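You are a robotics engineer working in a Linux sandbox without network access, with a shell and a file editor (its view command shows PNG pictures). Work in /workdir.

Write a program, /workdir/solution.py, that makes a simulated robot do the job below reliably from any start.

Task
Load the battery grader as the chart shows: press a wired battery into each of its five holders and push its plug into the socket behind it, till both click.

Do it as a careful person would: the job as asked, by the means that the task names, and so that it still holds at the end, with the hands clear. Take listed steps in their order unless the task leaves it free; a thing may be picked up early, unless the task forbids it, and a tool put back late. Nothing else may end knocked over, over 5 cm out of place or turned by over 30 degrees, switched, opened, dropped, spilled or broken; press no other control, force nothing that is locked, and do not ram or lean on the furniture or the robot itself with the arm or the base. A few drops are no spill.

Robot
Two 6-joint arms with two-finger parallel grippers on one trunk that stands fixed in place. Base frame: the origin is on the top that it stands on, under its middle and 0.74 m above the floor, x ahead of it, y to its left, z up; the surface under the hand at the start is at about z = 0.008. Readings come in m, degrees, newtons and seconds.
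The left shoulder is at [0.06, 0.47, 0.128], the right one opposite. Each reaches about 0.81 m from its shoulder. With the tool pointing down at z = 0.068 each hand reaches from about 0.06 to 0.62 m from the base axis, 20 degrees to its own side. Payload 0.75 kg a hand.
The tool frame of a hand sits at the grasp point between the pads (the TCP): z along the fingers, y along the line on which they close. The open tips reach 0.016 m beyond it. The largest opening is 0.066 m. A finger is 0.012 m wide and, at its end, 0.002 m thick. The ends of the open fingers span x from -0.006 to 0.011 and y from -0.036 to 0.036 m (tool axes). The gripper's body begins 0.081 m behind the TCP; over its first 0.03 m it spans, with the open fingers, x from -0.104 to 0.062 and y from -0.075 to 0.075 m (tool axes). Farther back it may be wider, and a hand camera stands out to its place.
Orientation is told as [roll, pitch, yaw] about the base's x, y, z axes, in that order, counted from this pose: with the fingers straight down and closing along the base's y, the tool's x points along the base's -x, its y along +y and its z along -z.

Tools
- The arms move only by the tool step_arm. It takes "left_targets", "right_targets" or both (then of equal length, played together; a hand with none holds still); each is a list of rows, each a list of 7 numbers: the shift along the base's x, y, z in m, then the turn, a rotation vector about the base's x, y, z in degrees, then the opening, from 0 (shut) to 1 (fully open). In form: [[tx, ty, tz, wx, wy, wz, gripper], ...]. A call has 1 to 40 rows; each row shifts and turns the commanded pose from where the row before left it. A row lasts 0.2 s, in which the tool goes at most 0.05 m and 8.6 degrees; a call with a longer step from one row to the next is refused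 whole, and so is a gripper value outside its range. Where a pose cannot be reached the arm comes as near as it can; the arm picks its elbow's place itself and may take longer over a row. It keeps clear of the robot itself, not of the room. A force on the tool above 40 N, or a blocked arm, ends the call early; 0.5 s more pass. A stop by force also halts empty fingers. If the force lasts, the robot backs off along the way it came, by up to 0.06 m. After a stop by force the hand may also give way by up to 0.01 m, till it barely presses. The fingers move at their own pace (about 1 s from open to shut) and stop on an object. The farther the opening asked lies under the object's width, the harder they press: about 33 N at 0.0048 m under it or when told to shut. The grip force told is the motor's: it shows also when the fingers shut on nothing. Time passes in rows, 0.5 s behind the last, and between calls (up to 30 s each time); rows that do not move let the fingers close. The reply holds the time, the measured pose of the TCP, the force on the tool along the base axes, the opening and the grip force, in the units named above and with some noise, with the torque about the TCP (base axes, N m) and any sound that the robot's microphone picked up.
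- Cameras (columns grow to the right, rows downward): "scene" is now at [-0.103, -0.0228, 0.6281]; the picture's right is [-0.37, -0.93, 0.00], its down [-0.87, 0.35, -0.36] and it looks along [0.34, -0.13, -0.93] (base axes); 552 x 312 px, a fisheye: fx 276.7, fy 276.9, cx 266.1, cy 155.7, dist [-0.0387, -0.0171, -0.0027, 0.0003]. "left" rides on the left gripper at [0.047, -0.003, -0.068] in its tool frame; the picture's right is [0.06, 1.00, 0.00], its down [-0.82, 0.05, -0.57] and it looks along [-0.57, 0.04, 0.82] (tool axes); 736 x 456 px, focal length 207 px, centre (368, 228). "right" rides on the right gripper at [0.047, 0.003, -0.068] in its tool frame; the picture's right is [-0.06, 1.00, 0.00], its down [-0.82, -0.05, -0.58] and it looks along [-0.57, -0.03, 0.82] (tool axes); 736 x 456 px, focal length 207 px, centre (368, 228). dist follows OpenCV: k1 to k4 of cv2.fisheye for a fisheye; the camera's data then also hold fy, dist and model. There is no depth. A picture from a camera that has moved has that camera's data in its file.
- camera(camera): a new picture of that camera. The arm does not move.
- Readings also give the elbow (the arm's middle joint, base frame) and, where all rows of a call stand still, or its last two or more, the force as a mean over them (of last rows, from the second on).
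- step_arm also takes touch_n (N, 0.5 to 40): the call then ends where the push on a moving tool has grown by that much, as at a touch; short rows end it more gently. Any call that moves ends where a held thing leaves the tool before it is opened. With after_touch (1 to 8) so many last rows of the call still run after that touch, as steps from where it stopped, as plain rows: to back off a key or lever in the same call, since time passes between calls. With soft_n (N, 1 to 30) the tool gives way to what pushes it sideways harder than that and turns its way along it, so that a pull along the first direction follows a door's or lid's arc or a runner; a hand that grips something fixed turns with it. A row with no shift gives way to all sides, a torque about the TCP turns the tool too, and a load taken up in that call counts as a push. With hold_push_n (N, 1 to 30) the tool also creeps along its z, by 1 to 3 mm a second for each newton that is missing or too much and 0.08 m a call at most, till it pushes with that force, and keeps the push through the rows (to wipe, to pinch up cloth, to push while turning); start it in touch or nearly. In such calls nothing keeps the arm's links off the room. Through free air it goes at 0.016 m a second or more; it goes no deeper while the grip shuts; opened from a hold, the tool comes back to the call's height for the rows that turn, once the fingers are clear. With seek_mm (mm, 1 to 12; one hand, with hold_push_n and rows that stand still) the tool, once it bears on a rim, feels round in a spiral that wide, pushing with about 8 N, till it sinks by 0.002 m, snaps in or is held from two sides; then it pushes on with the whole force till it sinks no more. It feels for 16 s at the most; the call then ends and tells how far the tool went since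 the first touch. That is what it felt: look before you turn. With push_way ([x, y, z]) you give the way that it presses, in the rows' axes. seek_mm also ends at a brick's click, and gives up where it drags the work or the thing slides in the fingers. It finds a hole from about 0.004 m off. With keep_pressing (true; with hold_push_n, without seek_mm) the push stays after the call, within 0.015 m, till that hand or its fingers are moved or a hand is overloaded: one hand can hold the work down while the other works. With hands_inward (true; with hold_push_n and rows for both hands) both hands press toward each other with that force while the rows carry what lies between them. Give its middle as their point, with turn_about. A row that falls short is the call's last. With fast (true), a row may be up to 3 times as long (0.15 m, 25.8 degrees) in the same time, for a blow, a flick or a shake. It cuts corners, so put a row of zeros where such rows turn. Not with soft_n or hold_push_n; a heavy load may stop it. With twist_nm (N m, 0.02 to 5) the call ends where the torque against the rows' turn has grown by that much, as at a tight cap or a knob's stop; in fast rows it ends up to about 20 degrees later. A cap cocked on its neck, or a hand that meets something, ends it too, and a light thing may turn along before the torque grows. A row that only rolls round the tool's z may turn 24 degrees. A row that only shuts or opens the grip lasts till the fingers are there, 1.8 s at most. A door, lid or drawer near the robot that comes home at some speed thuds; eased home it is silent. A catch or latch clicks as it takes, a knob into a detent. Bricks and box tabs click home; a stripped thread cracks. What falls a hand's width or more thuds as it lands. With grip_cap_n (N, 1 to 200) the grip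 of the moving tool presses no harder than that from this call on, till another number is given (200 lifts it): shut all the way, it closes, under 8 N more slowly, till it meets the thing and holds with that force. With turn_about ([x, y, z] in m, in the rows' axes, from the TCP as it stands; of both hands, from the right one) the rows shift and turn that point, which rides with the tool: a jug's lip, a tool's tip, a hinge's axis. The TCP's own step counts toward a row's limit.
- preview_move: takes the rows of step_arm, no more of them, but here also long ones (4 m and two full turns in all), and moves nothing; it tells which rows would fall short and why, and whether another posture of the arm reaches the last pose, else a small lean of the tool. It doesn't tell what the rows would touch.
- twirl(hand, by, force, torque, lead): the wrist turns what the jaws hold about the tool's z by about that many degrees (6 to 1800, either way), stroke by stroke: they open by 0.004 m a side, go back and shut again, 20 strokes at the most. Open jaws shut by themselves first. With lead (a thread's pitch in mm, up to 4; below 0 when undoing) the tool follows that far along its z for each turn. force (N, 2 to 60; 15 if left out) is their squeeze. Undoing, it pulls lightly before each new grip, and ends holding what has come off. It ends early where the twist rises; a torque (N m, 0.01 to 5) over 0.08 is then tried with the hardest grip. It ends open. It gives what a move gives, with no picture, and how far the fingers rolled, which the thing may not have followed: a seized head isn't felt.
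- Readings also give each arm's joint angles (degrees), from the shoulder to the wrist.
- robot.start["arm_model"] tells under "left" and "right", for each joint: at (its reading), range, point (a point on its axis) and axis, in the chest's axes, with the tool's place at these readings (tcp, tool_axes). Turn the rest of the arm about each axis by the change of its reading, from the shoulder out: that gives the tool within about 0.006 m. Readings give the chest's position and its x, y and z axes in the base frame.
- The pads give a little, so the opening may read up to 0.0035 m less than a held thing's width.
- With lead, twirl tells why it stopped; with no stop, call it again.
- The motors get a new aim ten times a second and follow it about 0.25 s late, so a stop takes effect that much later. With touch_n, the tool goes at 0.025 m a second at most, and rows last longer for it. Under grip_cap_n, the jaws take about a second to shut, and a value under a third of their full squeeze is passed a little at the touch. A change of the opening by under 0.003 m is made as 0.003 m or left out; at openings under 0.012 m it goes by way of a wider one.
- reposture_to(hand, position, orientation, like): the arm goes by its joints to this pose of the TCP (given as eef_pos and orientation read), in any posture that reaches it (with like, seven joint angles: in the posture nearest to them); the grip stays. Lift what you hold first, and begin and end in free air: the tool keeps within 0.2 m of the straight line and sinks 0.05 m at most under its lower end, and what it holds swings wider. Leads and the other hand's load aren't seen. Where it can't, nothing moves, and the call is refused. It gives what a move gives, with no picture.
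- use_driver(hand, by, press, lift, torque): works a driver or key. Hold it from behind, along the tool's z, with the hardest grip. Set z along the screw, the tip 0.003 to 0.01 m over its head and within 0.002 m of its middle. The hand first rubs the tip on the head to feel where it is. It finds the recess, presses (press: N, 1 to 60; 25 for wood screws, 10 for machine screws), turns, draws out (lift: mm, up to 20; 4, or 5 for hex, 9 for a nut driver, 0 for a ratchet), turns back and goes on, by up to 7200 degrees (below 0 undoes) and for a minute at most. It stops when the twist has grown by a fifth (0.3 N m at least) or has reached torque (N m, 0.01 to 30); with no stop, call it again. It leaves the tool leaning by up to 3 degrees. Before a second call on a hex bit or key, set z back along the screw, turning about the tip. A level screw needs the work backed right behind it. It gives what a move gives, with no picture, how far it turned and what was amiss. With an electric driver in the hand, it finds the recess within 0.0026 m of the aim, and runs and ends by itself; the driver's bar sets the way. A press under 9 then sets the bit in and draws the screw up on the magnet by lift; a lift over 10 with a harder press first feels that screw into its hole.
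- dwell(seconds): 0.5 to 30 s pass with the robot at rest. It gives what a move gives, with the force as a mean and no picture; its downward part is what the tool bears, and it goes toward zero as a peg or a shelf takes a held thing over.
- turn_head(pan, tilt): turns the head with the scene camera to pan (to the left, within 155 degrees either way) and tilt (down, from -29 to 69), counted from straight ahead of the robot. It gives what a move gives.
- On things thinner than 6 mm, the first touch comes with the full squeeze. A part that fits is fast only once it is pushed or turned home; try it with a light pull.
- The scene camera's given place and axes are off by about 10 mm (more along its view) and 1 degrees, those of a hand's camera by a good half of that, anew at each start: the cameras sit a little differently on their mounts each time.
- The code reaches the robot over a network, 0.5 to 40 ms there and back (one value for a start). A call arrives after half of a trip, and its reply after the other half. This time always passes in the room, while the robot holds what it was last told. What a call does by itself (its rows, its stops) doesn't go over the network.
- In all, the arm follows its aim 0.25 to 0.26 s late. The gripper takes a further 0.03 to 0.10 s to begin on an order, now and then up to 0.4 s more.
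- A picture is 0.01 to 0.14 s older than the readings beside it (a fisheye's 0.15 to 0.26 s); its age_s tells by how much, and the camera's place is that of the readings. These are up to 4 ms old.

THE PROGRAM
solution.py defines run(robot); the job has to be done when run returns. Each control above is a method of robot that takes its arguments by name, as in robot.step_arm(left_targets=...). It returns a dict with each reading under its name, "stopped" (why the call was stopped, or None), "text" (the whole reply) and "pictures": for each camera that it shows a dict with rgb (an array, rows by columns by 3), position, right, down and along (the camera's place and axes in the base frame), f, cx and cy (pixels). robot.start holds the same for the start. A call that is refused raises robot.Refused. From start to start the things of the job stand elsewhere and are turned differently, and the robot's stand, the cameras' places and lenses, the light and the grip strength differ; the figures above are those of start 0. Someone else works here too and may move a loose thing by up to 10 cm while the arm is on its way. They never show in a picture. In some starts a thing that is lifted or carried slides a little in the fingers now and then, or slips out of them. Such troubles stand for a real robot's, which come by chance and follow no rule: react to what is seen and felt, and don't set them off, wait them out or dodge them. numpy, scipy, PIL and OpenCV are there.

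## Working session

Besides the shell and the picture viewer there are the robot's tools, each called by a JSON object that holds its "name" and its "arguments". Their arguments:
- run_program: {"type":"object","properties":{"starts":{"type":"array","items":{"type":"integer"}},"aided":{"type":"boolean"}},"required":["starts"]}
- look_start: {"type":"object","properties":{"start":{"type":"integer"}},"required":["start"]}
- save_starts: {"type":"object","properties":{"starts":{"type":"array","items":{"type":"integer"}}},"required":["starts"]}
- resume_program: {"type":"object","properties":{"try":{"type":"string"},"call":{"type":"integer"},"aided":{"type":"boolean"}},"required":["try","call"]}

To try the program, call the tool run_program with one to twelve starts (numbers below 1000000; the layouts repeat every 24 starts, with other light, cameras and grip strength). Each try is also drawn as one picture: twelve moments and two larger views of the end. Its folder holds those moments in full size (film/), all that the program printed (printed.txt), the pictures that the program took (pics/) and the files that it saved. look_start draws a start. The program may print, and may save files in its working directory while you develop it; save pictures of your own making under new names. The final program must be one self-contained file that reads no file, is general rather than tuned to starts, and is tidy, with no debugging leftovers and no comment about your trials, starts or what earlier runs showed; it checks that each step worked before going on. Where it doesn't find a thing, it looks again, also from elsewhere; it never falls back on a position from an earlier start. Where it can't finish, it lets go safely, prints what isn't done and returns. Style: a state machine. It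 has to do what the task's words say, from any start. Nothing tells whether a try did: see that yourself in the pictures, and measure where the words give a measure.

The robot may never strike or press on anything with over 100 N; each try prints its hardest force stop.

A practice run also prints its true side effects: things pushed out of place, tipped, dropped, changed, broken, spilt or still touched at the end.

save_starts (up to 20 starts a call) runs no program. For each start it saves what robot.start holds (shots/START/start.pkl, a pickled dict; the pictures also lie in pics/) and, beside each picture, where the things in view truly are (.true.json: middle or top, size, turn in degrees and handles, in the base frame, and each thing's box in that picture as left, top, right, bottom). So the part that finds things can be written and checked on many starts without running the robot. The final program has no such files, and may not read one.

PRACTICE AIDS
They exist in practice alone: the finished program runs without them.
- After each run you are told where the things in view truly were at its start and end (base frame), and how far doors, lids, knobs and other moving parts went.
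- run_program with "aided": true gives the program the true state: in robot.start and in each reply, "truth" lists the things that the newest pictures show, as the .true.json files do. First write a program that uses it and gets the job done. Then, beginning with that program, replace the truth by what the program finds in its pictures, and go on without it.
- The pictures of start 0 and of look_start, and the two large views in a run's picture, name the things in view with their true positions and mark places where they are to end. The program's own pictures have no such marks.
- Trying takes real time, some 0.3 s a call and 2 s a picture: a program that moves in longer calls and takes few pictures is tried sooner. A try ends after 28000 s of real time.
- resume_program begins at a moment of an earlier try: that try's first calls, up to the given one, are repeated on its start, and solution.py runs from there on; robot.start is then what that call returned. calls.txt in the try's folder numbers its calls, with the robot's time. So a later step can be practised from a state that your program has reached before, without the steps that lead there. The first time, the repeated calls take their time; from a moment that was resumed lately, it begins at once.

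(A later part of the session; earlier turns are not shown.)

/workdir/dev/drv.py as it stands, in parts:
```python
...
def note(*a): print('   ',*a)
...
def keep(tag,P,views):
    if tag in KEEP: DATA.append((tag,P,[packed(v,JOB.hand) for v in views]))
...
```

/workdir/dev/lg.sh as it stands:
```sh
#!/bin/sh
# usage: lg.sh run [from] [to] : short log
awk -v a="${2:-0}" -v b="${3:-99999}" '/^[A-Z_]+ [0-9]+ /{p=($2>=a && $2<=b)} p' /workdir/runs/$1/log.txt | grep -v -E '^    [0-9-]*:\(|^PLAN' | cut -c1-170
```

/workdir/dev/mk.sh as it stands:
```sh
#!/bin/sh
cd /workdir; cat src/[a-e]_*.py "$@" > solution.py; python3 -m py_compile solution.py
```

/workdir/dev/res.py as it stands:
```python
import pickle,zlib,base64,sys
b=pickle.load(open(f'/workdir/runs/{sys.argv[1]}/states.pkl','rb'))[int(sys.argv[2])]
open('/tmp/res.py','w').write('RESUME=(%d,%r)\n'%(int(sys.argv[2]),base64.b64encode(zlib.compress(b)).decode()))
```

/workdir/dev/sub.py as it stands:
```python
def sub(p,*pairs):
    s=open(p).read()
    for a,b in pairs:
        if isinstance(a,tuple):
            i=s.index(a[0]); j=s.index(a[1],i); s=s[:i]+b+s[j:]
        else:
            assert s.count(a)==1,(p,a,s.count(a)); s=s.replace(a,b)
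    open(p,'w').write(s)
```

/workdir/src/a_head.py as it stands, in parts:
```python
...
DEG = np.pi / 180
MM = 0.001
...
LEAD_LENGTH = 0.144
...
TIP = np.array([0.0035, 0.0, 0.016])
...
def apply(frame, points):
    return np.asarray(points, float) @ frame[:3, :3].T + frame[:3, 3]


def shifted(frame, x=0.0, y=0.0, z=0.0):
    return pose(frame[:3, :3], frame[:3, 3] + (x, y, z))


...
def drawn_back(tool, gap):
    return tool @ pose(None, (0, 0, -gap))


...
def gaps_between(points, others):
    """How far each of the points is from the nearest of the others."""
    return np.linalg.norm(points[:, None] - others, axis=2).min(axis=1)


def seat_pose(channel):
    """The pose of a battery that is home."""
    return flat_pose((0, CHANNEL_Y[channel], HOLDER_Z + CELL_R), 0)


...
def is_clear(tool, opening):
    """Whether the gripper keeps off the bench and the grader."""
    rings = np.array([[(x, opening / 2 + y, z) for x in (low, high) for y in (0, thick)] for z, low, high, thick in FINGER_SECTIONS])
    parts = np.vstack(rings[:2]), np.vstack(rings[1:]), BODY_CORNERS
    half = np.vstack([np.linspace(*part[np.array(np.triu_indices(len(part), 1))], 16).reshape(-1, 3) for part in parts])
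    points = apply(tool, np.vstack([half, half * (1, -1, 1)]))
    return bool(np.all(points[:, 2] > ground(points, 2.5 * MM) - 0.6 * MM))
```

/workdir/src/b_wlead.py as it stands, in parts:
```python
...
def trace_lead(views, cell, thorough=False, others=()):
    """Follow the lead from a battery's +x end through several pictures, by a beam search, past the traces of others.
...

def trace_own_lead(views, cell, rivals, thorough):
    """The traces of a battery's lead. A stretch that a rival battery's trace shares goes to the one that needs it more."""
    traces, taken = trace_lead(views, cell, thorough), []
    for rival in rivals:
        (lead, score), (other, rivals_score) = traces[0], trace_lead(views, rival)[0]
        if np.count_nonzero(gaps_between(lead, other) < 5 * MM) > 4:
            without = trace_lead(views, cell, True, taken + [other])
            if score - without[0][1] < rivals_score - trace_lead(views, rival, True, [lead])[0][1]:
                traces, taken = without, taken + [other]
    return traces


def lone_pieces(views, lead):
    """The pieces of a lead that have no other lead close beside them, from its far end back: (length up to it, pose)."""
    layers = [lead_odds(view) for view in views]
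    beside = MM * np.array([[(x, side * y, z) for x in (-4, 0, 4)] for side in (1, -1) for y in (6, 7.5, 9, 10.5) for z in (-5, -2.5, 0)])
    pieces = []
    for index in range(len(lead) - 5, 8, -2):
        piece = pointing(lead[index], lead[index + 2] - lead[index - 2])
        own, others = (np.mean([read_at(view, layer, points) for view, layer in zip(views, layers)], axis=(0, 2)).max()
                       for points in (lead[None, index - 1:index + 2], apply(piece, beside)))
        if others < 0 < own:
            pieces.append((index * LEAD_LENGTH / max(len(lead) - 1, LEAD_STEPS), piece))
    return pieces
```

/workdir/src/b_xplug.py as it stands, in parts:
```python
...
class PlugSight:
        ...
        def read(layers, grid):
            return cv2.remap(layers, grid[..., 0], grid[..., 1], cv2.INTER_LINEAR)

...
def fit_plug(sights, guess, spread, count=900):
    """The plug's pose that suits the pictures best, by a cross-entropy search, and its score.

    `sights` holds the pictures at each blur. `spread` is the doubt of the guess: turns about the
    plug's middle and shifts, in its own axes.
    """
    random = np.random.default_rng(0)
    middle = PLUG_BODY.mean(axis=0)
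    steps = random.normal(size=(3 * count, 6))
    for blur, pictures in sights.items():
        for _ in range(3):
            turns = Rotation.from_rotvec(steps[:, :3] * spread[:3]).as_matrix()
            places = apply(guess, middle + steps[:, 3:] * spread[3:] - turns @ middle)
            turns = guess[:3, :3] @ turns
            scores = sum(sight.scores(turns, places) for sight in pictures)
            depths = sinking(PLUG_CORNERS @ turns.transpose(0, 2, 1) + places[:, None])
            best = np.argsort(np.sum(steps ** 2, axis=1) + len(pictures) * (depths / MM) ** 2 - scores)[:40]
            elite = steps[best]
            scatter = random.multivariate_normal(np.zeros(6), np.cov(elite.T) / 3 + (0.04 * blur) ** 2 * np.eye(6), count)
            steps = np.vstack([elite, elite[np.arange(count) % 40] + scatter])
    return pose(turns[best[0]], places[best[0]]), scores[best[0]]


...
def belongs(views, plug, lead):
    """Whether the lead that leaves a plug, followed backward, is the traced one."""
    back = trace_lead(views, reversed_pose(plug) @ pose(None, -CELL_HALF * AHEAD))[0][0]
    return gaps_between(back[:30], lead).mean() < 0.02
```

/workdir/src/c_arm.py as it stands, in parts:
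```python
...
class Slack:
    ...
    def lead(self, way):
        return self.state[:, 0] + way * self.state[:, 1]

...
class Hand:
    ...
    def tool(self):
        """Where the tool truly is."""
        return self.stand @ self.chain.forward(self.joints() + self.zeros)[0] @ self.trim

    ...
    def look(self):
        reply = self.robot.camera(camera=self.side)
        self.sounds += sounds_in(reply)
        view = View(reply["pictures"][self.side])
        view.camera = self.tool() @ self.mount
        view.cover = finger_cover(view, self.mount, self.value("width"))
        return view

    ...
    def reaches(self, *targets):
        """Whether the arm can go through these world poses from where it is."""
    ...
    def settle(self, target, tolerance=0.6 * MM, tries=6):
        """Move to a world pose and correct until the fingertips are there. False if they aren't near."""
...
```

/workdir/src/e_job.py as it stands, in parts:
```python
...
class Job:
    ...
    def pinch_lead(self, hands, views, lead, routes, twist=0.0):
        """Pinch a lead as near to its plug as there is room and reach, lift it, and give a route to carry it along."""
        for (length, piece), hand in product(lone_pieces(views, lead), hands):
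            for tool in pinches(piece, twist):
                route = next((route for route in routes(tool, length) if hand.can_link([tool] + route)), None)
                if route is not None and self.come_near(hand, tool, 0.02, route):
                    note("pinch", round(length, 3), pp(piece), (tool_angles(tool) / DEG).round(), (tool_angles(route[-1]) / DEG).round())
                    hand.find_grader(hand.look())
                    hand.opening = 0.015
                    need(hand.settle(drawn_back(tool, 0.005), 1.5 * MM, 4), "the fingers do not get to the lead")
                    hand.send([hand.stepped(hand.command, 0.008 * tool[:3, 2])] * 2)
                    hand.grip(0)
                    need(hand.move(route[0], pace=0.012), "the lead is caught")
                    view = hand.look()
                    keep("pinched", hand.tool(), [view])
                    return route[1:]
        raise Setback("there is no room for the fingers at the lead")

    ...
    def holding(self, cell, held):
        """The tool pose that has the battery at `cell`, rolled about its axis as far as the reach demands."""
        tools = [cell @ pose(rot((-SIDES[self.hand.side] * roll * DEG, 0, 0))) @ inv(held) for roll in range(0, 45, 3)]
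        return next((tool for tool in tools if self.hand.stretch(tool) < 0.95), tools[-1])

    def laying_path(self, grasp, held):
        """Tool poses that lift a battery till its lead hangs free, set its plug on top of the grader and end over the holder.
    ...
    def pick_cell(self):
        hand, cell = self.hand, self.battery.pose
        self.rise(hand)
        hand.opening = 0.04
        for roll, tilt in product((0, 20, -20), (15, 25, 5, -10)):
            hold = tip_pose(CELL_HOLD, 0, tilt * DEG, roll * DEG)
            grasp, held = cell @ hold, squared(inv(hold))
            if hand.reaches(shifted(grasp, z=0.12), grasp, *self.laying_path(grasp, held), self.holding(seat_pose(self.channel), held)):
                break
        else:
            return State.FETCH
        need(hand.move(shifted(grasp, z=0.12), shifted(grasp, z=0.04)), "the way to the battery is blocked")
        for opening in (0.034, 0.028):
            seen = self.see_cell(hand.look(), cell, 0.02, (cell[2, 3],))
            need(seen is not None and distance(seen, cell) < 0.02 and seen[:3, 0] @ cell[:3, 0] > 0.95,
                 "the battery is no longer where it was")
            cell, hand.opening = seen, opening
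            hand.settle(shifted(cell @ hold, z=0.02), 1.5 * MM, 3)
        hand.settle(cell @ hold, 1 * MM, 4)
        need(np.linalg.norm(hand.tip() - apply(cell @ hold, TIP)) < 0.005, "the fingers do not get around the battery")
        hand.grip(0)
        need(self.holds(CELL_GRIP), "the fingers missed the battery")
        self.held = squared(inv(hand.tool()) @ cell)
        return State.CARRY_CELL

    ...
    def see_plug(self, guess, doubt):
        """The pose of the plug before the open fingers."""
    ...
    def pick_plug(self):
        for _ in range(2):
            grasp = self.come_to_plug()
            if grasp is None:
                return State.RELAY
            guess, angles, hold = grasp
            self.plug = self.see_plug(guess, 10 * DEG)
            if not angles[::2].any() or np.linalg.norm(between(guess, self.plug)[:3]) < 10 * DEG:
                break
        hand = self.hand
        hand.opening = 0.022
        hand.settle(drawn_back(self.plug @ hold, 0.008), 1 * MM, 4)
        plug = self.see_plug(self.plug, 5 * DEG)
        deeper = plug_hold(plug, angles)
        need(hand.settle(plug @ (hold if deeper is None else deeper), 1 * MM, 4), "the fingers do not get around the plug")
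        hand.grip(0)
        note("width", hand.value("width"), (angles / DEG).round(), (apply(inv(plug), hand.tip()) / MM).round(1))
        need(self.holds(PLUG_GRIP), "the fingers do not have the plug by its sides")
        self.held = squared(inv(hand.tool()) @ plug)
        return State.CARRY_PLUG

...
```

```bash
cd /workdir; cp -r src bak/src_052; cat > /tmp/ed.py <<'EOF'
exec(open('/workdir/dev/sub.py').read())
sub('/workdir/src/b_wlead.py',(('def trace_own_lead','def lone_pieces'),'''def trace_own_lead(views, cell, rivals, thorough):
    """The traces of a battery's lead.

    A stretch that a rival battery's trace shares goes to the one that needs it more; in doubt, the two do not cross.
    """
    def worth(one, two):
        apart = one[0][[0, -1], 1] - two[0][[0, -1], 1]
        return one[1] + two[1] + 0.1 * (apart.prod() > 0)

    traces, taken = trace_lead(views, cell, thorough), []
    for rival in rivals:
        own, other = traces[0], trace_lead(views, rival)[0]
        if np.count_nonzero(gaps_between(own[0], other[0]) < 5 * MM) > 4:
            without = trace_lead(views, cell, True, taken + [other[0]])
            if worth(without[0], other) > worth(own, trace_lead(views, rival, True, [own[0]])[0]):
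                traces, taken = without, taken + [other[0]]
    return traces


'''),
("        if others < 0 < own:","        if others < 0 < own and abs(piece[2, 0]) < 0.7:"))
sub('/workdir/src/b_xplug.py',('''    """Whether the lead that leaves a plug, followed backward, is the traced one."""
''','''    """Whether a traced lead is short enough to be this plug's, and is the one that is found from the plug backward."""
    length = np.linalg.norm(np.diff(np.vstack([lead[:-3:3], plug[:3, 3]]), axis=0), axis=1).sum()
'''),("    return gaps_between(back[:30], lead).mean() < 0.02","    return length < 1.1 * LEAD_LENGTH and gaps_between(back[:30], lead).mean() < 0.02"))
sub('/workdir/src/e_job.py',
('''            if hand.reaches(shifted(grasp, z=0.12), grasp, *self.laying_path(grasp, held), self.holding(seat_pose(self.channel), held)):
''','''            path = [shifted(grasp, z=0.12), grasp] + self.laying_path(grasp, held) + [self.holding(seat_pose(self.channel), held)]
            if is_clear(shifted(grasp, z=0.015), 0.03) and hand.reaches(*path):
'''),
('''                    view = hand.look()
                    keep("pinched", hand.tool(), [view])
''',''),
('''        hand.settle(drawn_back(self.plug @ hold, 0.008), 1 * MM, 4)
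        plug = self.see_plug(self.plug, 5 * DEG)
''','''        for _ in range(3):
            hand.settle(drawn_back(self.plug @ hold, 0.008), 1 * MM, 4)
            guess, self.plug = self.plug, self.see_plug(self.plug, 5 * DEG)
            if np.linalg.norm(apply(self.plug @ hold, TIP) - apply(guess @ hold, TIP)) < 2.5 * MM:
                break
        plug = self.plug
'''))
EOF
python3 /tmp/ed.py; grep -n "t13\|cases" dev/*.py | head; ls /tmp/*.py | tr '\n' ' '
```

```text
dev/t10.py:5:def cases(runs):
dev/t11.py:2:C=pickle.load(open('/tmp/cases.pkl','rb')); ims=[]
/tmp/a.py /tmp/e.py /tmp/e_job_old.py /tmp/ed.py /tmp/emb.py /tmp/exp.py /tmp/h.py /tmp/k.py /tmp/o.py /tmp/old_wlead.py /tmp/res.py /tmp/st.py /tmp/stop.py /tmp/t.py /tmp/v.py /tmp/w.py 
```

```bash
cd /workdir; cat > /tmp/exp.py <<'EOF'
_belongs=belongs
def belongs(views,plug,lead):
    out=_belongs(views,plug,lead)
    note('belongs',out,round(1000*np.linalg.norm(np.diff(np.vstack([lead[:-3:3], plug[:3, 3]]), axis=0), axis=1).sum()))
    return out
EOF
python3 dev/res.py 050_start13 399; dev/mk.sh dev/x_dev.py dev/drv.py /tmp/res.py /tmp/exp.py
```

```text
(no output)
```

{"name": "resume_program", "arguments": {"try": "050_start13", "call": 399}}

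```text
start 13: the program ran to its end; ended at 985 s after 477 calls; force stops 0; side effects: none; picture: runs/052_start13/film.png
truly, at the start (base frame, m): red battery lead middle [0.325, 0.328, 0.003]; wired battery middle [0.227, 0.312, 0.009], turned -85.0 degrees; white lead plug middle [0.405, 0.328, 0.004], turned -85.0 degrees; red battery lead middle [0.262, 0.194, 0.004]; wired battery middle [0.258, 0.171, 0.009], turned 101.0 degrees; white lead plug middle [0.3, 0.233, 0.005], turned -83.0 degrees; red battery lead middle [0.246, 0.161, 0.021]; wired battery middle [0.185, 0.209, 0.009], turned -148.0 degrees; white lead plug middle [0.308, 0.154, 0.005], turned -113.0 degrees; red battery lead middle [0.251, -0.311, 0.003]; wired battery middle [0.153, -0.287, 0.009], turned -99.0 degrees; white lead plug middle [0.331, -0.314, 0.004], turned -99.0 degrees; red battery lead middle [0.302, -0.426, 0.003]; wired battery middle [0.213, -0.472, 0.009], turned -67.0 degrees; white lead plug middle [0.379, -0.403, 0.004], turned -67.0 degrees; loading chart middle [0.604, -0.106, 0.133], turned -90.0 degrees
truly, at the end (base frame, m): red battery lead middle [0.354, -0.065, 0.021]; wired battery middle [0.279, -0.08, 0.021], turned -90.0 degrees; white lead plug middle [0.4, -0.08, 0.034], turned -90.0 degrees; red battery lead middle [0.348, 0.033, 0.024]; wired battery middle [0.281, 0.052, 0.021], turned -90.0 degrees; white lead plug middle [0.4, 0.052, 0.034], turned -90.0 degrees; red battery lead middle [0.351, -0.029, 0.031]; wired battery middle [0.281, -0.014, 0.021], turned -90.0 degrees; white lead plug middle [0.4, -0.014, 0.034], turned -90.0 degrees; red battery lead middle [0.351, -0.164, 0.022]; wired battery middle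 [0.279, -0.146, 0.021], turned -90.0 degrees; white lead plug middle [0.4, -0.146, 0.034], turned -90.0 degrees; red battery lead middle [0.356, -0.197, 0.021]; wired battery middle [0.281, -0.212, 0.021], turned -90.0 degrees; white lead plug middle [0.399, -0.212, 0.034], turned -91.0 degrees
seated [0, 1, 2, 3, 4] plugged {0, 1, 2, 3, 4}
```

```bash
cd /workdir; dev/lg.sh 052_start13 | grep -v -E "held|^    (seat|lead)" | head -130
```

```text
CHECK_CELL 399 left 0
FIND_PLUG 406 left 0
    plug 3 [110.4  36.5  20.2] [-61.8  20.1  35.7] 117
    belongs True 138
PICK_PLUG 415 left 0
RELAY 415 left 0
    pinch 0.128 [104.8  47.7  23.3] [-60.5  14.7   0. ] [-61.   5.  18.] [-0. 20. 18.]
CHECK_CELL 431 right 0
FIND_PLUG 439 left 0
    plug 3 [132.7 125.5  66.6] [-6.2 -3.3 23.4] 121
    belongs True 134
PICK_PLUG 449 left 0
    pregrasp [132.7 126.1  65.9] [-7.6 -5.  22. ] 52
    pregrasp [132.3 126.   66.5] [-8.1 -6.  20. ] 34
    width 0.0111 [ 0. 30. -9.] [ 9.6  0.7 -1.9]
CARRY_PLUG 463 left 0
TOUCH_PANEL 467 left 0
    touch [ 0.9  0.  -0.5] 5.9
PUSH_PLUG 484 left 0
   [500] ['heard: snap']
CHECK_CELL 504 left 0
FIND_PLUG 512 right 1
    plug 3 [41.3 88.7 12.4] [120.   13.6  -1.2] 172
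    belongs True 157
PICK_PLUG 522 right 1
    pregrasp [40.1 88.3 14.3] [119.6  11.2   2.5] 56
    pregrasp [41.9 87.4 13.9] [119.9   9.5   3.1] 48
    width 0.0108 [-28.  22.   9.] [ 9.1 -0.7 -0.8]
CARRY_PLUG 533 right 1
TOUCH_PANEL 537 right 1
    touch [-1.3  0.   0.9] 8.3
PUSH_PLUG 555 right 1
   [572] ['heard: snap']
CHECK_CELL 576 right 1
FIND_PLUG 583 right 4
    plug 3 [ 153.6 -125.8   75.5] [  1.7 -50.   -1.9] 79
    belongs True 146
PICK_PLUG 593 right 4
    pregrasp [ 151.5 -126.3   77.4] [  5.1 -27.1   1.9] 55
    pregrasp [ 152.1 -126.3   77.3] [  4.3 -26.2   1.5] 60
    pregrasp [ 152.3 -126.5   77.1] [  5.6 -26.5   0.2] 50
    width 0.0108 [ 0. 30.  0.] [10.3  1.4 -4.2]
CARRY_PLUG 609 right 4
TOUCH_PANEL 613 right 4
    touch [-2.2  0.1  1.2] 7.9
PUSH_PLUG 629 right 4
   [646] ['heard: snap']
CHECK_CELL 650 right 4
FIND_PLUG 657 right 3
    plug 3 [151.8 -73.6  72.4] [ -5.1 -48.5  -1.3] 97
    belongs True 143
PICK_PLUG 667 right 3
    pregrasp [149.5 -73.4  76.7] [ -3.8 -27.2  -0.3] 66
    pregrasp [149.5 -73.4  76.2] [ -6.  -26.2   0.5] 55
    width 0.0109 [ 0. 22.  0.] [ 9.4 -1.  -4. ]
CARRY_PLUG 678 right 3
TOUCH_PANEL 682 right 3
    touch [-0.8  0.   0.7] 5.9
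PUSH_PLUG 708 right 3
   [724] ['heard: snap']
CHECK_CELL 728 right 3
FIND_PLUG 735 right 2
    plug 3 [150.2  12.8  73.5] [  6.4 -47.8  -3.5] 91
    belongs True 140
PICK_PLUG 745 right 2
    pregrasp [149.3  12.   77.3] [  8.6 -27.8  -7.7] 66
    pregrasp [148.1  11.6  76.7] [ 10.3 -29.9  -7.5] 48
    width 0.0109 [ 0. 22.  0.] [10.2 -0.  -1.8]
CARRY_PLUG 759 right 2
TOUCH_PANEL 763 right 2
    touch [-2.1  0.1  1.6] 7.3
PUSH_PLUG 780 right 2
   [799] ['heard: snap']
CHECK_CELL 803 right 2
CHECK_PLUG 811 left 0
    gap 1.5 66 [np.float64(2.5), np.float64(1.5)]
CHECK_CELL 817 left 0
CHECK_PLUG 825 right 1
    gap 2.5 39 [np.float64(3.0), np.float64(2.5)]
CHECK_CELL 832 right 1
CHECK_PLUG 839 right 2
    gap 0.5 87 [np.float64(0.5), np.float64(1.5)]
CHECK_CELL 846 right 2
CHECK_PLUG 853 right 3
    gap -0.5 91 [np.float64(-0.5), np.float64(0.0)]
CHECK_CELL 860 right 3
CHECK_PLUG 867 right 4
    gap 1.5 90 [np.float64(1.5), np.float64(1.0)]
FINISH 874 right 4
```

```bash
cd /workdir; dev/mk.sh dev/x_dev.py dev/drv.py /tmp/exp.py
```

```text
(no output)
```

{"name": "run_program", "arguments": {"starts": [5,9,10,15,16,18,19,20,23]}}

```text
start 5: the program ran to its end; ended at 910 s after 790 calls; force stops 0; side effects: none; picture: runs/053_start5/film.png
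truly, at the start (base frame, m): red battery lead middle [0.345, 0.331, 0.003]; wired battery middle [0.245, 0.332, 0.009], turned -94.0 degrees; white lead plug middle [0.424, 0.318, 0.004], turned -94.0 degrees; red battery lead middle [0.39, 0.27, 0.003]; wired battery middle [0.29, 0.267, 0.009], turned -83.0 degrees; white lead plug middle [0.468, 0.288, 0.004], turned -83.0 degrees; red battery lead middle [0.307, 0.158, 0.003]; wired battery middle [0.232, 0.091, 0.009], turned -53.0 degrees; white lead plug middle [0.376, 0.199, 0.004], turned -53.0 degrees; red battery lead middle [0.279, -0.335, 0.003]; wired battery middle [0.192, -0.285, 0.009], turned -114.0 degrees; white lead plug middle [0.355, -0.36, 0.004], turned -114.0 degrees; red battery lead middle [0.318, -0.431, 0.003]; wired battery middle [0.219, -0.449, 0.009], turned -85.0 degrees; white lead plug middle [0.398, -0.433, 0.004], turned -85.0 degrees; loading chart middle [0.669, -0.08, 0.133], turned -90.0 degrees
truly, at the end (base frame, m): red battery lead middle [0.401, 0.068, 0.021]; wired battery middle [0.33, 0.052, 0.021], turned -90.0 degrees; white lead plug middle [0.45, 0.052, 0.034], turned -90.0 degrees; red battery lead middle [0.405, -0.028, 0.021]; wired battery middle [0.331, -0.014, 0.021], turned -90.0 degrees; white lead plug middle [0.449, -0.013, 0.034], turned -93.0 degrees; red battery lead middle [0.402, -0.063, 0.022]; wired battery middle [0.331, -0.08, 0.021], turned -90.0 degrees; white lead plug middle [0.45, -0.08, 0.034], turned -90.0 degrees; red battery lead middle [0.402, -0.164, 0.022]; wired battery middle [0.331, -0.146, 0.021], turned -90.0 degrees; white lead plug middle [0.449, -0.146, 0.034], turned -90.0 degrees; red battery lead middle [0.405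, -0.197, 0.022]; wired battery middle [0.33, -0.212, 0.021], turned -90.0 degrees
seated [0, 1, 2, 3, 4] plugged {0, 1, 2, 3, 4}

start 9: the program ran to its end; ended at 990 s after 808 calls; force stops 0; side effects: none; picture: runs/053_start9/film.png
truly, at the start (base frame, m): red battery lead middle [0.379, 0.262, 0.006]; wired battery middle [0.285, 0.301, 0.009], turned -105.0 degrees; white lead plug middle [0.454, 0.226, 0.004], turned -113.0 degrees; red battery lead middle [0.353, 0.264, 0.003]; wired battery middle [0.256, 0.24, 0.009], turned -71.0 degrees; white lead plug middle [0.425, 0.3, 0.004], turned -71.0 degrees; red battery lead middle [0.232, 0.204, 0.005]; wired battery middle [0.175, 0.156, 0.009], turned 8.0 degrees; white lead plug middle [0.315, 0.208, 0.004], turned -85.0 degrees; red battery lead middle [0.21, -0.311, 0.003]; wired battery middle [0.121, -0.265, 0.009], turned -112.0 degrees; white lead plug middle [0.287, -0.332, 0.004], turned -112.0 degrees; red battery lead middle [0.368, -0.399, 0.003]; wired battery middle [0.293, -0.466, 0.009], turned -53.0 degrees; white lead plug middle [0.436, -0.358, 0.004], turned -53.0 degrees; loading chart middle [0.608, -0.043, 0.133], turned -90.0 degrees
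truly, at the end (base frame, m): red battery lead middle [0.356, -0.075, 0.024]; wired battery middle [0.281, -0.08, 0.021], turned -90.0 degrees; white lead plug middle [0.4, -0.08, 0.034], turned -90.0 degrees; red battery lead middle [0.355, -0.029, 0.021]; wired battery middle [0.28, -0.014, 0.021], turned -90.0 degrees; white lead plug middle [0.4, -0.014, 0.034], turned -91.0 degrees; red battery lead middle [0.346, 0.045, 0.029]; wired battery middle [0.28, 0.052, 0.021], turned -90.0 degrees; white lead plug middle [0.4, 0.052, 0.034], turned -90.0 degrees; red battery lead middle [0.351, -0.164, 0.022]; wired battery middle [0.28, -0.146, 0.021], turned -90.0 degrees; white lead plug middle [0.4, -0.146, 0.034], turned -90.0 degrees; red battery lead middle [0.355, -0.198, 0.022]; wired battery middle [0.279, -0.212, 0.021], turned -90.0 degrees; white lead plug middle [0.4, -0.212, 0.034], turned -90.0 degrees
seated [0, 1, 2, 3, 4] plugged {0, 1, 2, 3, 4}

start 10: the program ran to its end; ended at 2546 s after 1979 calls; force stops 0; side effects: none; picture: runs/053_start10/film.png
truly, at the start (base frame, m): red battery lead middle [0.268, 0.368, 0.003]; wired battery middle [0.168, 0.367, 0.009], turned -94.0 degrees; white lead plug middle [0.348, 0.356, 0.004], turned -94.0 degrees; red battery lead middle [0.273, 0.175, 0.003]; wired battery middle [0.173, 0.182, 0.009], turned -89.0 degrees; white lead plug middle [0.353, 0.186, 0.004], turned -89.0 degrees; red battery lead middle [0.374, 0.22, 0.003]; wired battery middle [0.275, 0.235, 0.009], turned -103.0 degrees; white lead plug middle [0.45, 0.195, 0.004], turned -103.0 degrees; red battery lead middle [0.409, -0.334, 0.006]; wired battery middle [0.311, -0.296, 0.009], turned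 -114.0 degrees; white lead plug middle [0.489, -0.36, 0.004], turned -104.0 degrees; red battery lead middle [0.476, -0.387, 0.003]; wired battery middle [0.376, -0.395, 0.009], turned -90.0 degrees; loading chart middle [0.658, 0.004, 0.133], turned -91.0 degrees
truly, at the end (base frame, m): red battery lead middle [0.401, 0.118, 0.022]; wired battery middle [0.33, 0.102, 0.021], turned -90.0 degrees; white lead plug middle [0.45, 0.102, 0.034], turned -90.0 degrees; red battery lead middle [0.405, -0.088, 0.037]; wired battery middle [0.329, -0.096, 0.022], turned -90.0 degrees; white lead plug middle [0.437, -0.11, 0.019], turned -49.0 degrees; red battery lead middle [0.402, 0.05, 0.02]; wired battery middle [0.331, 0.036, 0.021], turned -90.0 degrees; white lead plug middle [0.448, 0.035, 0.033], turned -82.0 degrees; red battery lead middle [0.421, -0.058, 0.042]; wired battery middle [0.33, -0.03, 0.021], turned -90.0 degrees; white lead plug middle [0.489, -0.084, 0.073], turned -80.0 degrees; red battery lead middle [0.405, -0.147, 0.021]; wired battery middle [0.33, -0.162, 0.021], turned -90.0 degrees
SETBACK 718 1 CHECK_PLUG: the plug is not in its socket
SETBACK 799 1 TOUCH_PANEL: the fingers hold the plug too near to its nose
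SETBACK 861 1 PICK_PLUG: the fingers do not get around the plug
SETBACK 1143 2 CHECK_PLUG: the plug is not in its socket
SETBACK 1239 1 CHECK_PLUG: the plug is not in its socket
SETBACK 1256 2 CHECK_PLUG: the plug is not in its socket
SETBACK 1298 2 CARRY_PLUG: the way to the socket is blocked
SETBACK 1333 2 PICK_PLUG: the plug is no longer where it was
SETBACK 1492 2 CHECK_CELL: the battery has left its holder
SETBACK 1550 2 PRESS_CELL: the battery is not seen between the fingers
Not done: CH 2 is not plugged in.
Not done: CH 3 is not plugged in.
Not done: CH 4 is not plugged in.
seated [0, 1, 2, 3, 4] plugged {0, 4}

start 15: the program ran to its end; ended at 823 s after 744 calls; force stops 0; side effects: none; picture: runs/053_start15/film.png
truly, at the start (base frame, m): red battery lead middle [0.178, 0.278, 0.003]; wired battery middle [0.09, 0.23, 0.009], turned -66.0 degrees; white lead plug middle [0.254, 0.304, 0.004], turned -66.0 degrees; red battery lead middle [0.326, 0.229, 0.003]; wired battery middle [0.226, 0.236, 0.009], turned -89.0 degrees; white lead plug middle [0.405, 0.24, 0.004], turned -89.0 degrees; red battery lead middle [0.294, 0.202, 0.003]; wired battery middle [0.195, 0.189, 0.009], turned -87.0 degrees; white lead plug middle [0.374, 0.199, 0.004], turned -87.0 degrees; red battery lead middle [0.237, -0.347, 0.003]; wired battery middle [0.142, -0.318, 0.009], turned -102.0 degrees; white lead plug middle [0.317, -0.354, 0.004], turned -102.0 degrees; red battery lead middle [0.433, -0.428, 0.003]; wired battery middle [0.336, -0.405, 0.009], turned -108.0 degrees; loading chart middle [0.61, -0.115, 0.133], turned -93.0 degrees
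truly, at the end (base frame, m): red battery lead middle [0.351, 0.002, 0.023]; wired battery middle [0.281, -0.014, 0.021], turned -90.0 degrees; white lead plug middle [0.4, -0.014, 0.034], turned -90.0 degrees; red battery lead middle [0.355, 0.037, 0.021]; wired battery middle [0.28, 0.052, 0.021], turned -90.0 degrees; white lead plug middle [0.4, 0.052, 0.034], turned -90.0 degrees; red battery lead middle [0.351, -0.063, 0.021]; wired battery middle [0.279, -0.08, 0.021], turned -90.0 degrees; white lead plug middle [0.4, -0.08, 0.034], turned -90.0 degrees; red battery lead middle [0.35, -0.164, 0.022]; wired battery middle [0.279, -0.146, 0.021], turned -90.0 degrees; white lead plug middle [0.4, -0.146, 0.034], turned -90.0 degrees; red battery lead middle [0.355, -0.198, 0.022]; wired battery middle [0.28, -0.212, 0.021], turned -90.0 degrees; white lead plug middle [0.4, -0.212, 0.034], turned -90.0 degrees
seated [0, 1, 2, 3, 4] plugged {0, 1, 2, 3, 4}

start 16: the program ran to its end; ended at 1749 s after 1301 calls; force stops 0; side effects: none; picture: runs/053_start16/film.png
truly, at the start (base frame, m): red battery lead middle [0.248, 0.295, 0.003]; wired battery middle [0.153, 0.265, 0.009], turned -76.0 degrees; white lead plug middle [0.327, 0.308, 0.004], turned -76.0 degrees; red battery lead middle [0.454, 0.193, 0.003]; wired battery middle [0.372, 0.251, 0.009], turned -120.0 degrees; white lead plug middle [0.528, 0.161, 0.004], turned -120.0 degrees; red battery lead middle [0.284, 0.21, 0.006]; wired battery middle [0.235, 0.209, 0.009], turned 10.0 degrees; white lead plug middle [0.35, 0.161, 0.004], turned -116.0 degrees; red battery lead middle [0.331, -0.328, 0.003]; wired battery middle [0.231, -0.318, 0.009], turned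 -91.0 degrees; white lead plug middle [0.411, -0.32, 0.004], turned -91.0 degrees; red battery lead middle [0.332, -0.438, 0.003]; wired battery middle [0.232, -0.445, 0.009], turned -91.0 degrees; white lead plug middle [0.412, -0.449, 0.004], turned -91.0 degrees; loading chart middle [0.653, -0.101, 0.133], turned -90.0 degrees
truly, at the end (base frame, m): red battery lead middle [0.406, 0.0, 0.041]; wired battery middle [0.33, -0.014, 0.021], turned -90.0 degrees; white lead plug middle [0.464, -0.011, 0.066], turned -95.0 degrees; red battery lead middle [0.405, -0.096, 0.021]; wired battery middle [0.331, -0.08, 0.022], turned -90.0 degrees; white lead plug middle [0.45, -0.08, 0.034], turned -90.0 degrees; red battery lead middle [0.411, 0.029, 0.043]; wired battery middle [0.331, 0.052, 0.021], turned -90.0 degrees; white lead plug middle [0.443, 0.014, 0.02], turned -143.0 degrees; red battery lead middle [0.402, -0.164, 0.022]; wired battery middle [0.331, -0.146, 0.021], turned -90.0 degrees; red battery lead middle [0.405, -0.198, 0.021]; wired battery middle [0.33, -0.212, 0.022], turned -90.0 degrees
SETBACK 439 1 RELAY: the fingers do not get to the lead
SETBACK 542 1 PICK_PLUG: the fingers do not get around the plug
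SETBACK 902 0 MEND: the fingers do not get around it
SETBACK 945 0 CHECK_PLUG: the plug is not in its socket
SETBACK 1086 0 RELAY: the fingers do not get to the lead
SETBACK 1103 1 CHECK_PLUG: the plug is not in its socket
SETBACK 1187 1 CARRY_PLUG: the way to the socket is blocked
SETBACK 1251 1 TOUCH_PANEL: the fingers hold the plug too near to its nose
Not done: CH 1 is not plugged in.
Not done: CH 2 is not plugged in.
seated [0, 1, 2, 3, 4] plugged {2, 3, 4}

start 18: the program ran to its end; ended at 987 s after 842 calls; force stops 0; side effects: none; picture: runs/053_start18/film.png
truly, at the start (base frame, m): red battery lead middle [0.262, 0.335, 0.003]; wired battery middle [0.17, 0.297, 0.009], turned -72.0 degrees; white lead plug middle [0.34, 0.353, 0.004], turned -72.0 degrees; red battery lead middle [0.364, 0.223, 0.003]; wired battery middle [0.271, 0.259, 0.009], turned -106.0 degrees; white lead plug middle [0.444, 0.211, 0.004], turned -106.0 degrees; red battery lead middle [0.368, 0.23, 0.004]; wired battery middle [0.286, 0.172, 0.009], turned -59.0 degrees; white lead plug middle [0.441, 0.264, 0.004], turned -59.0 degrees; red battery lead middle [0.206, -0.335, 0.003]; wired battery middle [0.107, -0.317, 0.009], turned -95.0 degrees; white lead plug middle [0.286, -0.332, 0.004], turned -95.0 degrees; red battery lead middle [0.355, -0.434, 0.003]; wired battery middle [0.258, -0.459, 0.009], turned -80.0 degrees; white lead plug middle [0.435, -0.429, 0.004], turned -80.0 degrees; loading chart middle [0.614, -0.143, 0.133], turned -92.0 degrees
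truly, at the end (base frame, m): red battery lead middle [0.353, 0.068, 0.021]; wired battery middle [0.281, 0.052, 0.021], turned -90.0 degrees; white lead plug middle [0.4, 0.052, 0.034], turned -90.0 degrees; red battery lead middle [0.355, -0.029, 0.021]; wired battery middle [0.28, -0.014, 0.021], turned -90.0 degrees; white lead plug middle [0.4, -0.014, 0.034], turned -90.0 degrees; red battery lead middle [0.352, -0.063, 0.022]; wired battery middle [0.281, -0.08, 0.021], turned -90.0 degrees; white lead plug middle [0.4, -0.08, 0.034], turned -90.0 degrees; red battery lead middle [0.352, -0.163, 0.021]; wired battery middle [0.281, -0.146, 0.021], turned -90.0 degrees; white lead plug middle [0.4, -0.146, 0.034], turned -90.0 degrees; red battery lead middle [0.356, -0.198, 0.022]; wired battery middle [0.281, -0.212, 0.021], turned -90.0 degrees; white lead plug middle [0.4, -0.212, 0.034], turned -90.0 degrees
seated [0, 1, 2, 3, 4] plugged {0, 1, 2, 3, 4}

start 19: the program ran to its end; ended at 967 s after 831 calls; force stops 0; side effects: none; picture: runs/053_start19/film.png
truly, at the start (base frame, m): red battery lead middle [0.414, 0.378, 0.003]; wired battery middle [0.322, 0.339, 0.009], turned -71.0 degrees; white lead plug middle [0.491, 0.398, 0.004], turned -71.0 degrees; red battery lead middle [0.315, 0.269, 0.003]; wired battery middle [0.215, 0.273, 0.009], turned -87.0 degrees; white lead plug middle [0.394, 0.283, 0.004], turned -87.0 degrees; red battery lead middle [0.336, 0.162, 0.003]; wired battery middle [0.242, 0.129, 0.009], turned -75.0 degrees; white lead plug middle [0.415, 0.174, 0.004], turned -75.0 degrees; red battery lead middle [0.188, -0.323, 0.003]; wired battery middle [0.092, -0.295, 0.009], turned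 -101.0 degrees; white lead plug middle [0.268, -0.329, 0.004], turned -101.0 degrees; red battery lead middle [0.359, -0.356, 0.003]; wired battery middle [0.276, -0.412, 0.009], turned -61.0 degrees; white lead plug middle [0.433, -0.325, 0.004], turned -61.0 degrees; loading chart middle [0.61, -0.071, 0.133], turned -90.0 degrees
truly, at the end (base frame, m): red battery lead middle [0.351, 0.068, 0.021]; wired battery middle [0.279, 0.052, 0.021], turned -90.0 degrees; white lead plug middle [0.4, 0.052, 0.034], turned -90.0 degrees; red battery lead middle [0.354, -0.029, 0.021]; wired battery middle [0.279, -0.014, 0.021], turned -90.0 degrees; white lead plug middle [0.4, -0.014, 0.034], turned -90.0 degrees; red battery lead middle [0.351, -0.063, 0.022]; wired battery middle [0.281, -0.08, 0.021], turned -90.0 degrees; white lead plug middle [0.4, -0.08, 0.034], turned -90.0 degrees; red battery lead middle [0.352, -0.164, 0.022]; wired battery middle [0.281, -0.146, 0.021], turned -90.0 degrees; white lead plug middle [0.4, -0.146, 0.034], turned -90.0 degrees; red battery lead middle [0.354, -0.197, 0.021]; wired battery middle [0.279, -0.212, 0.021], turned -90.0 degrees; white lead plug middle [0.4, -0.212, 0.034], turned -90.0 degrees; lanyard box middle [0.65, 0.66, 0.038], turned -92.0 degrees
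seated [0, 1, 2, 3, 4] plugged {0, 1, 2, 3, 4}

start 20: the program ran to its end; ended at 1504 s after 1134 calls; force stops 0; side effects: none; picture: runs/053_start20/film.png
truly, at the start (base frame, m): red battery lead middle [0.405, 0.294, 0.003]; wired battery middle [0.306, 0.309, 0.009], turned -103.0 degrees; white lead plug middle [0.481, 0.27, 0.004], turned -103.0 degrees; red battery lead middle [0.202, 0.114, 0.003]; wired battery middle [0.102, 0.12, 0.009], turned -88.0 degrees; white lead plug middle [0.281, 0.126, 0.004], turned -88.0 degrees; red battery lead middle [0.298, 0.242, 0.003]; wired battery middle [0.23, 0.239, 0.009], turned -120.0 degrees; white lead plug middle [0.36, 0.238, 0.004], turned -86.0 degrees; red battery lead middle [0.348, -0.39, 0.003]; wired battery middle [0.251, -0.367, 0.009], turned -98.0 degrees; white lead plug middle [0.428, -0.392, 0.004], turned -98.0 degrees; red battery lead middle [0.28, -0.382, 0.008]; wired battery middle [0.186, -0.386, 0.009], turned -122.0 degrees; white lead plug middle [0.359, -0.357, 0.004], turned -89.0 degrees; loading chart middle [0.614, -0.073, 0.133], turned -89.0 degrees
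truly, at the end (base frame, m): red battery lead middle [0.353, 0.002, 0.021]; wired battery middle [0.281, -0.014, 0.021], turned -90.0 degrees; white lead plug middle [0.4, -0.014, 0.034], turned -91.0 degrees; red battery lead middle [0.354, -0.095, 0.021]; wired battery middle [0.279, -0.08, 0.021], turned -90.0 degrees; white lead plug middle [0.4, -0.08, 0.034], turned -90.0 degrees; red battery lead middle [0.348, 0.071, 0.026]; wired battery middle [0.278, 0.052, 0.021], turned -90.0 degrees; white lead plug middle [0.4, 0.052, 0.034], turned -90.0 degrees; red battery lead middle [0.365, -0.167, 0.05]; wired battery middle [0.281, -0.146, 0.021], turned -90.0 degrees; white lead plug middle [0.394, -0.197, 0.053], turned -83.0 degrees; red battery lead middle [0.344, -0.215, 0.04]; wired battery middle [0.279, -0.212, 0.021], turned -90.0 degrees; white lead plug middle [0.399, -0.212, 0.035], turned -90.0 degrees; lanyard box middle [0.65, 0.66, 0.038], turned -92.0 degrees
SETBACK 230 4 PICK_CELL: the way to the battery is blocked
SETBACK 488 4 TOUCH_PANEL: the fingers hold the plug too near to its nose
Not done: CH 4 is not plugged in.
seated [0, 1, 2, 3, 4] plugged {0, 1, 2, 4}

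start 23: the program ran to its end; ended at 1664 s after 1236 calls; force stops 0; side effects: none; picture: runs/053_start23/film.png
truly, at the start (base frame, m): red battery lead middle [0.483, 0.322, 0.003]; wired battery middle [0.385, 0.34, 0.009], turned -104.0 degrees; red battery lead middle [0.418, 0.192, 0.004]; wired battery middle [0.321, 0.219, 0.009], turned -110.0 degrees; white lead plug middle [0.489, 0.157, 0.004], turned -110.0 degrees; red battery lead middle [0.471, 0.211, 0.003]; wired battery middle [0.387, 0.156, 0.009], turned -62.0 degrees; white lead plug middle [0.545, 0.241, 0.004], turned -62.0 degrees; red battery lead middle [0.294, -0.285, 0.003]; wired battery middle [0.197, -0.261, 0.009], turned -99.0 degrees; white lead plug middle [0.374, -0.289, 0.004], turned -99.0 degrees; red battery lead middle [0.364, -0.428, 0.003]; wired battery middle [0.264, -0.433, 0.009], turned -92.0 degrees; white lead plug middle [0.444, -0.441, 0.004], turned -92.0 degrees; loading chart middle [0.655, -0.091, 0.133], turned -89.0 degrees
truly, at the end (base frame, m): red battery lead middle [0.419, 0.0, 0.037]; wired battery middle [0.331, -0.014, 0.021], turned -90.0 degrees; white lead plug middle [0.481, -0.002, 0.067], turned -85.0 degrees; red battery lead middle [0.42, 0.055, 0.047]; wired battery middle [0.33, 0.052, 0.021], turned -90.0 degrees; red battery lead middle [0.402, -0.063, 0.021]; wired battery middle [0.331, -0.08, 0.022], turned -90.0 degrees; white lead plug middle [0.45, -0.08, 0.034], turned -90.0 degrees; red battery lead middle [0.401, -0.164, 0.022]; wired battery middle [0.33, -0.146, 0.021], turned -90.0 degrees; red battery lead middle [0.405, -0.197, 0.021]; wired battery middle [0.33, -0.212, 0.021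], turned -90.0 degrees
SETBACK 337 0 PICK_PLUG: the fingers do not get around the plug
SETBACK 384 0 PICK_PLUG: the fingers do not get around the plug
SETBACK 418 1 PICK_PLUG: the plug is no longer where it was
SETBACK 1032 1 CHECK_PLUG: the plug is not in its socket
SETBACK 1155 1 PICK_PLUG: the fingers do not get around the plug
SETBACK 1188 1 PICK_PLUG: the fingers do not get around the plug
Not done: CH 1 is not plugged in.
Not done: CH 2 is not plugged in.
seated [0, 1, 2, 3, 4] plugged {2, 3, 4}
```

```bash
cd /workdir; dev/lg.sh 053_start23 290 720 | grep -v -E "^    (seat|lead)|^CHECK_CELL" | cut -c1-150
```

```text
FIND_PLUG 305 left 0
    plug 3 [160.  142.5  69.1] [ 10.4 -17.5  54.4] 64
    plug 6 [162.6 143.1  67.4] [  8.6 -23.1  50.1] 64
    belongs True 146
PICK_PLUG 323 left 0
    pregrasp [163.1 142.8  68.1] [  9.5 -23.1  53.1] 50
    pregrasp [163.6 143.4  68.5] [  7.2 -22.1  51.2] 49
PICK_PLUG: the fingers do not get around the plug
    left tip [166.6 139.5  71.9] rot [ 38.9 -46.6 -27.9] F [-6.9  0.2  7.9] w 0.0218 g 0.2 n 337
FIND_PLUG 347 left 0
    plug 3 [160.8 142.7  68.4] [   9.2  -21.3 -124.4] 64
    plug 6 [161.  142.2  67.8] [  9.2 -19.2  51.8] 77
    belongs True 144
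PICK_PLUG 365 left 0
    pregrasp [161.7 143.   67.9] [  7.9 -23.   51.8] 41
    pregrasp [162.4 147.3  68.3] [ 10.2 -24.5  50.3] 48
    pregrasp [162.3 147.6  68.5] [ 10.7 -25.2  48.2] 43
PICK_PLUG: the fingers do not get around the plug
    left tip [174.1 154.9  72. ] rot [ 39.4 -48.9 -22.3] F [-0.5  1.2  2.1] w 0.0215 g 0.1 n 384
FIND_PLUG 395 right 1
    plug 3 [162.2  77.9  69.5] [  8.3 -24.7  -5.5] 14
    plug 6 [166.4  79.3  66.9] [ -3.5 -54.5  -1.4] 51
    belongs True 154
PICK_PLUG 414 right 1
    pregrasp [170.   78.   60.9] [-14.6 -77.5  10.1] 4
PICK_PLUG: the plug is no longer where it was
    right tip [157.   72.7  75.5] rot [ -2.4 -72.1  27.8] F [-0.3 -0.6  0.8] w 0.03 g 0.0 n 418
FIND_PLUG 428 right 1
    plug 3 [160.8  77.4  70.6] [  6.6 -25.2  -7. ] 18
    plug 6 [164.2  78.   69.5] [ -5.  -54.1  -2.8] 53
    belongs True 152
PICK_PLUG 447 right 1
RELAY 447 right 1
    pinch 0.128 [144.   75.5  68.4] [-0.8 -9.   0. ] [-1.  9. 25.] [-0. 20. 28.]
FIND_PLUG 468 right 1
    plug 3 [145.4  63.9  75.3] [-11.  -53.3   9.8] 56
    plug 6 [157.1  65.8  67.2] [ -5.7 -22.2  -2.9] 62
    belongs True 149
RELAY 487 right 1
    pinch 0.128 [140.1  66.2  66.9] [-9.6 -8.7 -0. ] [-10.   9.  25.] [ 0. 20. 28.]
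FIND_PLUG 507 right 1
    plug 3 [145.3  63.6  74. ] [ -8.6 -16.    1. ] 84
    belongs True 144
PICK_PLUG 517 right 1
    pregrasp [145.4  63.7  73.1] [ -9.9 -14.2   3.2] 28
    pregrasp [144.1  63.2  73.3] [ -8.2 -12.4   2.1] 37
    width 0.0109 [ 0. 30.  0.] [ 9.6 -0.1 -1.8]
CARRY_PLUG 530 left 1
    held plug [1.5 0.1 1.6] [-0.   0.2  0.1] [12  0  0 10  0] at [-28.4   1.   10.8] [ 0.1 -0.9 -0.2]
TOUCH_PANEL 534 left 1
    held plug [-0.3 -0.   0.2] [ -0.  -14.7   0.2] [21  0  0 10  0] at [-4.9 -1.   5. ] [ -0.1 -14.5   0.2]
    touch [-2.  -0.1  0.7] 10.3
TOUCH_PANEL 550 left 1
    held plug [ 0.2 -0.   0.3] [-0.1 -8.2  0.2] [22  0  0 10  4] at [-6.7 -1.6  4.9] [-0.2 -8.2 -0.4]
    touch [ 0.3  0.  -0.1] 9.4
TOUCH_PANEL 565 left 1
    held plug [ 1.3  0.  -0.6] [-0.1 -3.   0.3] [25  0  0 10 18] at [-5.4 -1.7  2.4] [-0.4 -3.1  0.3]
    touch [-1.5 -0.1  0.8] 6.9
PUSH_PLUG 581 left 1
   [605] ['heard: snap']
   [607] ['stopped in row 1 (left hand): the arm was blocked (hand on something outside); the commanded pose is now the measured one']
FIND_PLUG 616 right 4
    plug 3 [ 150.7 -128.7   73.4] [  2.8 -48.9  -2.1] 72
    belongs True 142
PICK_PLUG 626 right 4
    pregrasp [ 148.6 -128.7   76.9] [ -1.5 -27.9   2.4] 48
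    pregrasp [ 149.1 -128.4   76.8] [ -6.4 -30.    1.5] 45
    width 0.0109 [ 0. 22.  0.] [ 9.6 -0.8 -4.2]
CARRY_PLUG 638 right 4
    held plug [-0.   0.1  0. ] [-0.2  2.5  0.2] [14  0  0  8 14] at [-30.5  -2.    5.1] [-0.4  2.2 -0.4]
TOUCH_PANEL 642 right 4
    held plug [-0.1 -0.   0.1] [-0.2  0.6  0.3] [22  0  0 10 18] at [-7.4  0.1  4.9] [-0.1  1.2  0.3]
    touch [ 0.4 -0.  -0.3] 6.6
PUSH_PLUG 659 right 4
   [677] ['heard: snap']
FIND_PLUG 688 right 3
    plug 3 [153.3 -74.8  72.2] [ -5.3 -49.5   0.3] 67
    belongs True 145
PICK_PLUG 698 right 3
    pregrasp [150.6 -75.3  77.7] [ -3.5 -25.1  -0.5] 41
    pregrasp [150.7 -75.   76.6] [ -3.4 -24.7  -0.2] 53
    width 0.0109 [ 0. 22.  0.] [ 8.9  0.4 -4.9]
CARRY_PLUG 708 right 3
    held plug [-0.6  0.1  0.4] [-0.1 -0.1  0.1] [18  0  0 10 18] at [-30.9  -0.3   7.3] [-0.1 -0.5 -0.3]
TOUCH_PANEL 712 right 3
    held plug [-0.6  0.   0.6] [-0.1 -0.5  0. ] [22  0  0 10 18] at [-7.7  0.3  5. ] [0.5 0.3 0.1]
    touch [ 0.7 -0.  -0.5] 6.7
```

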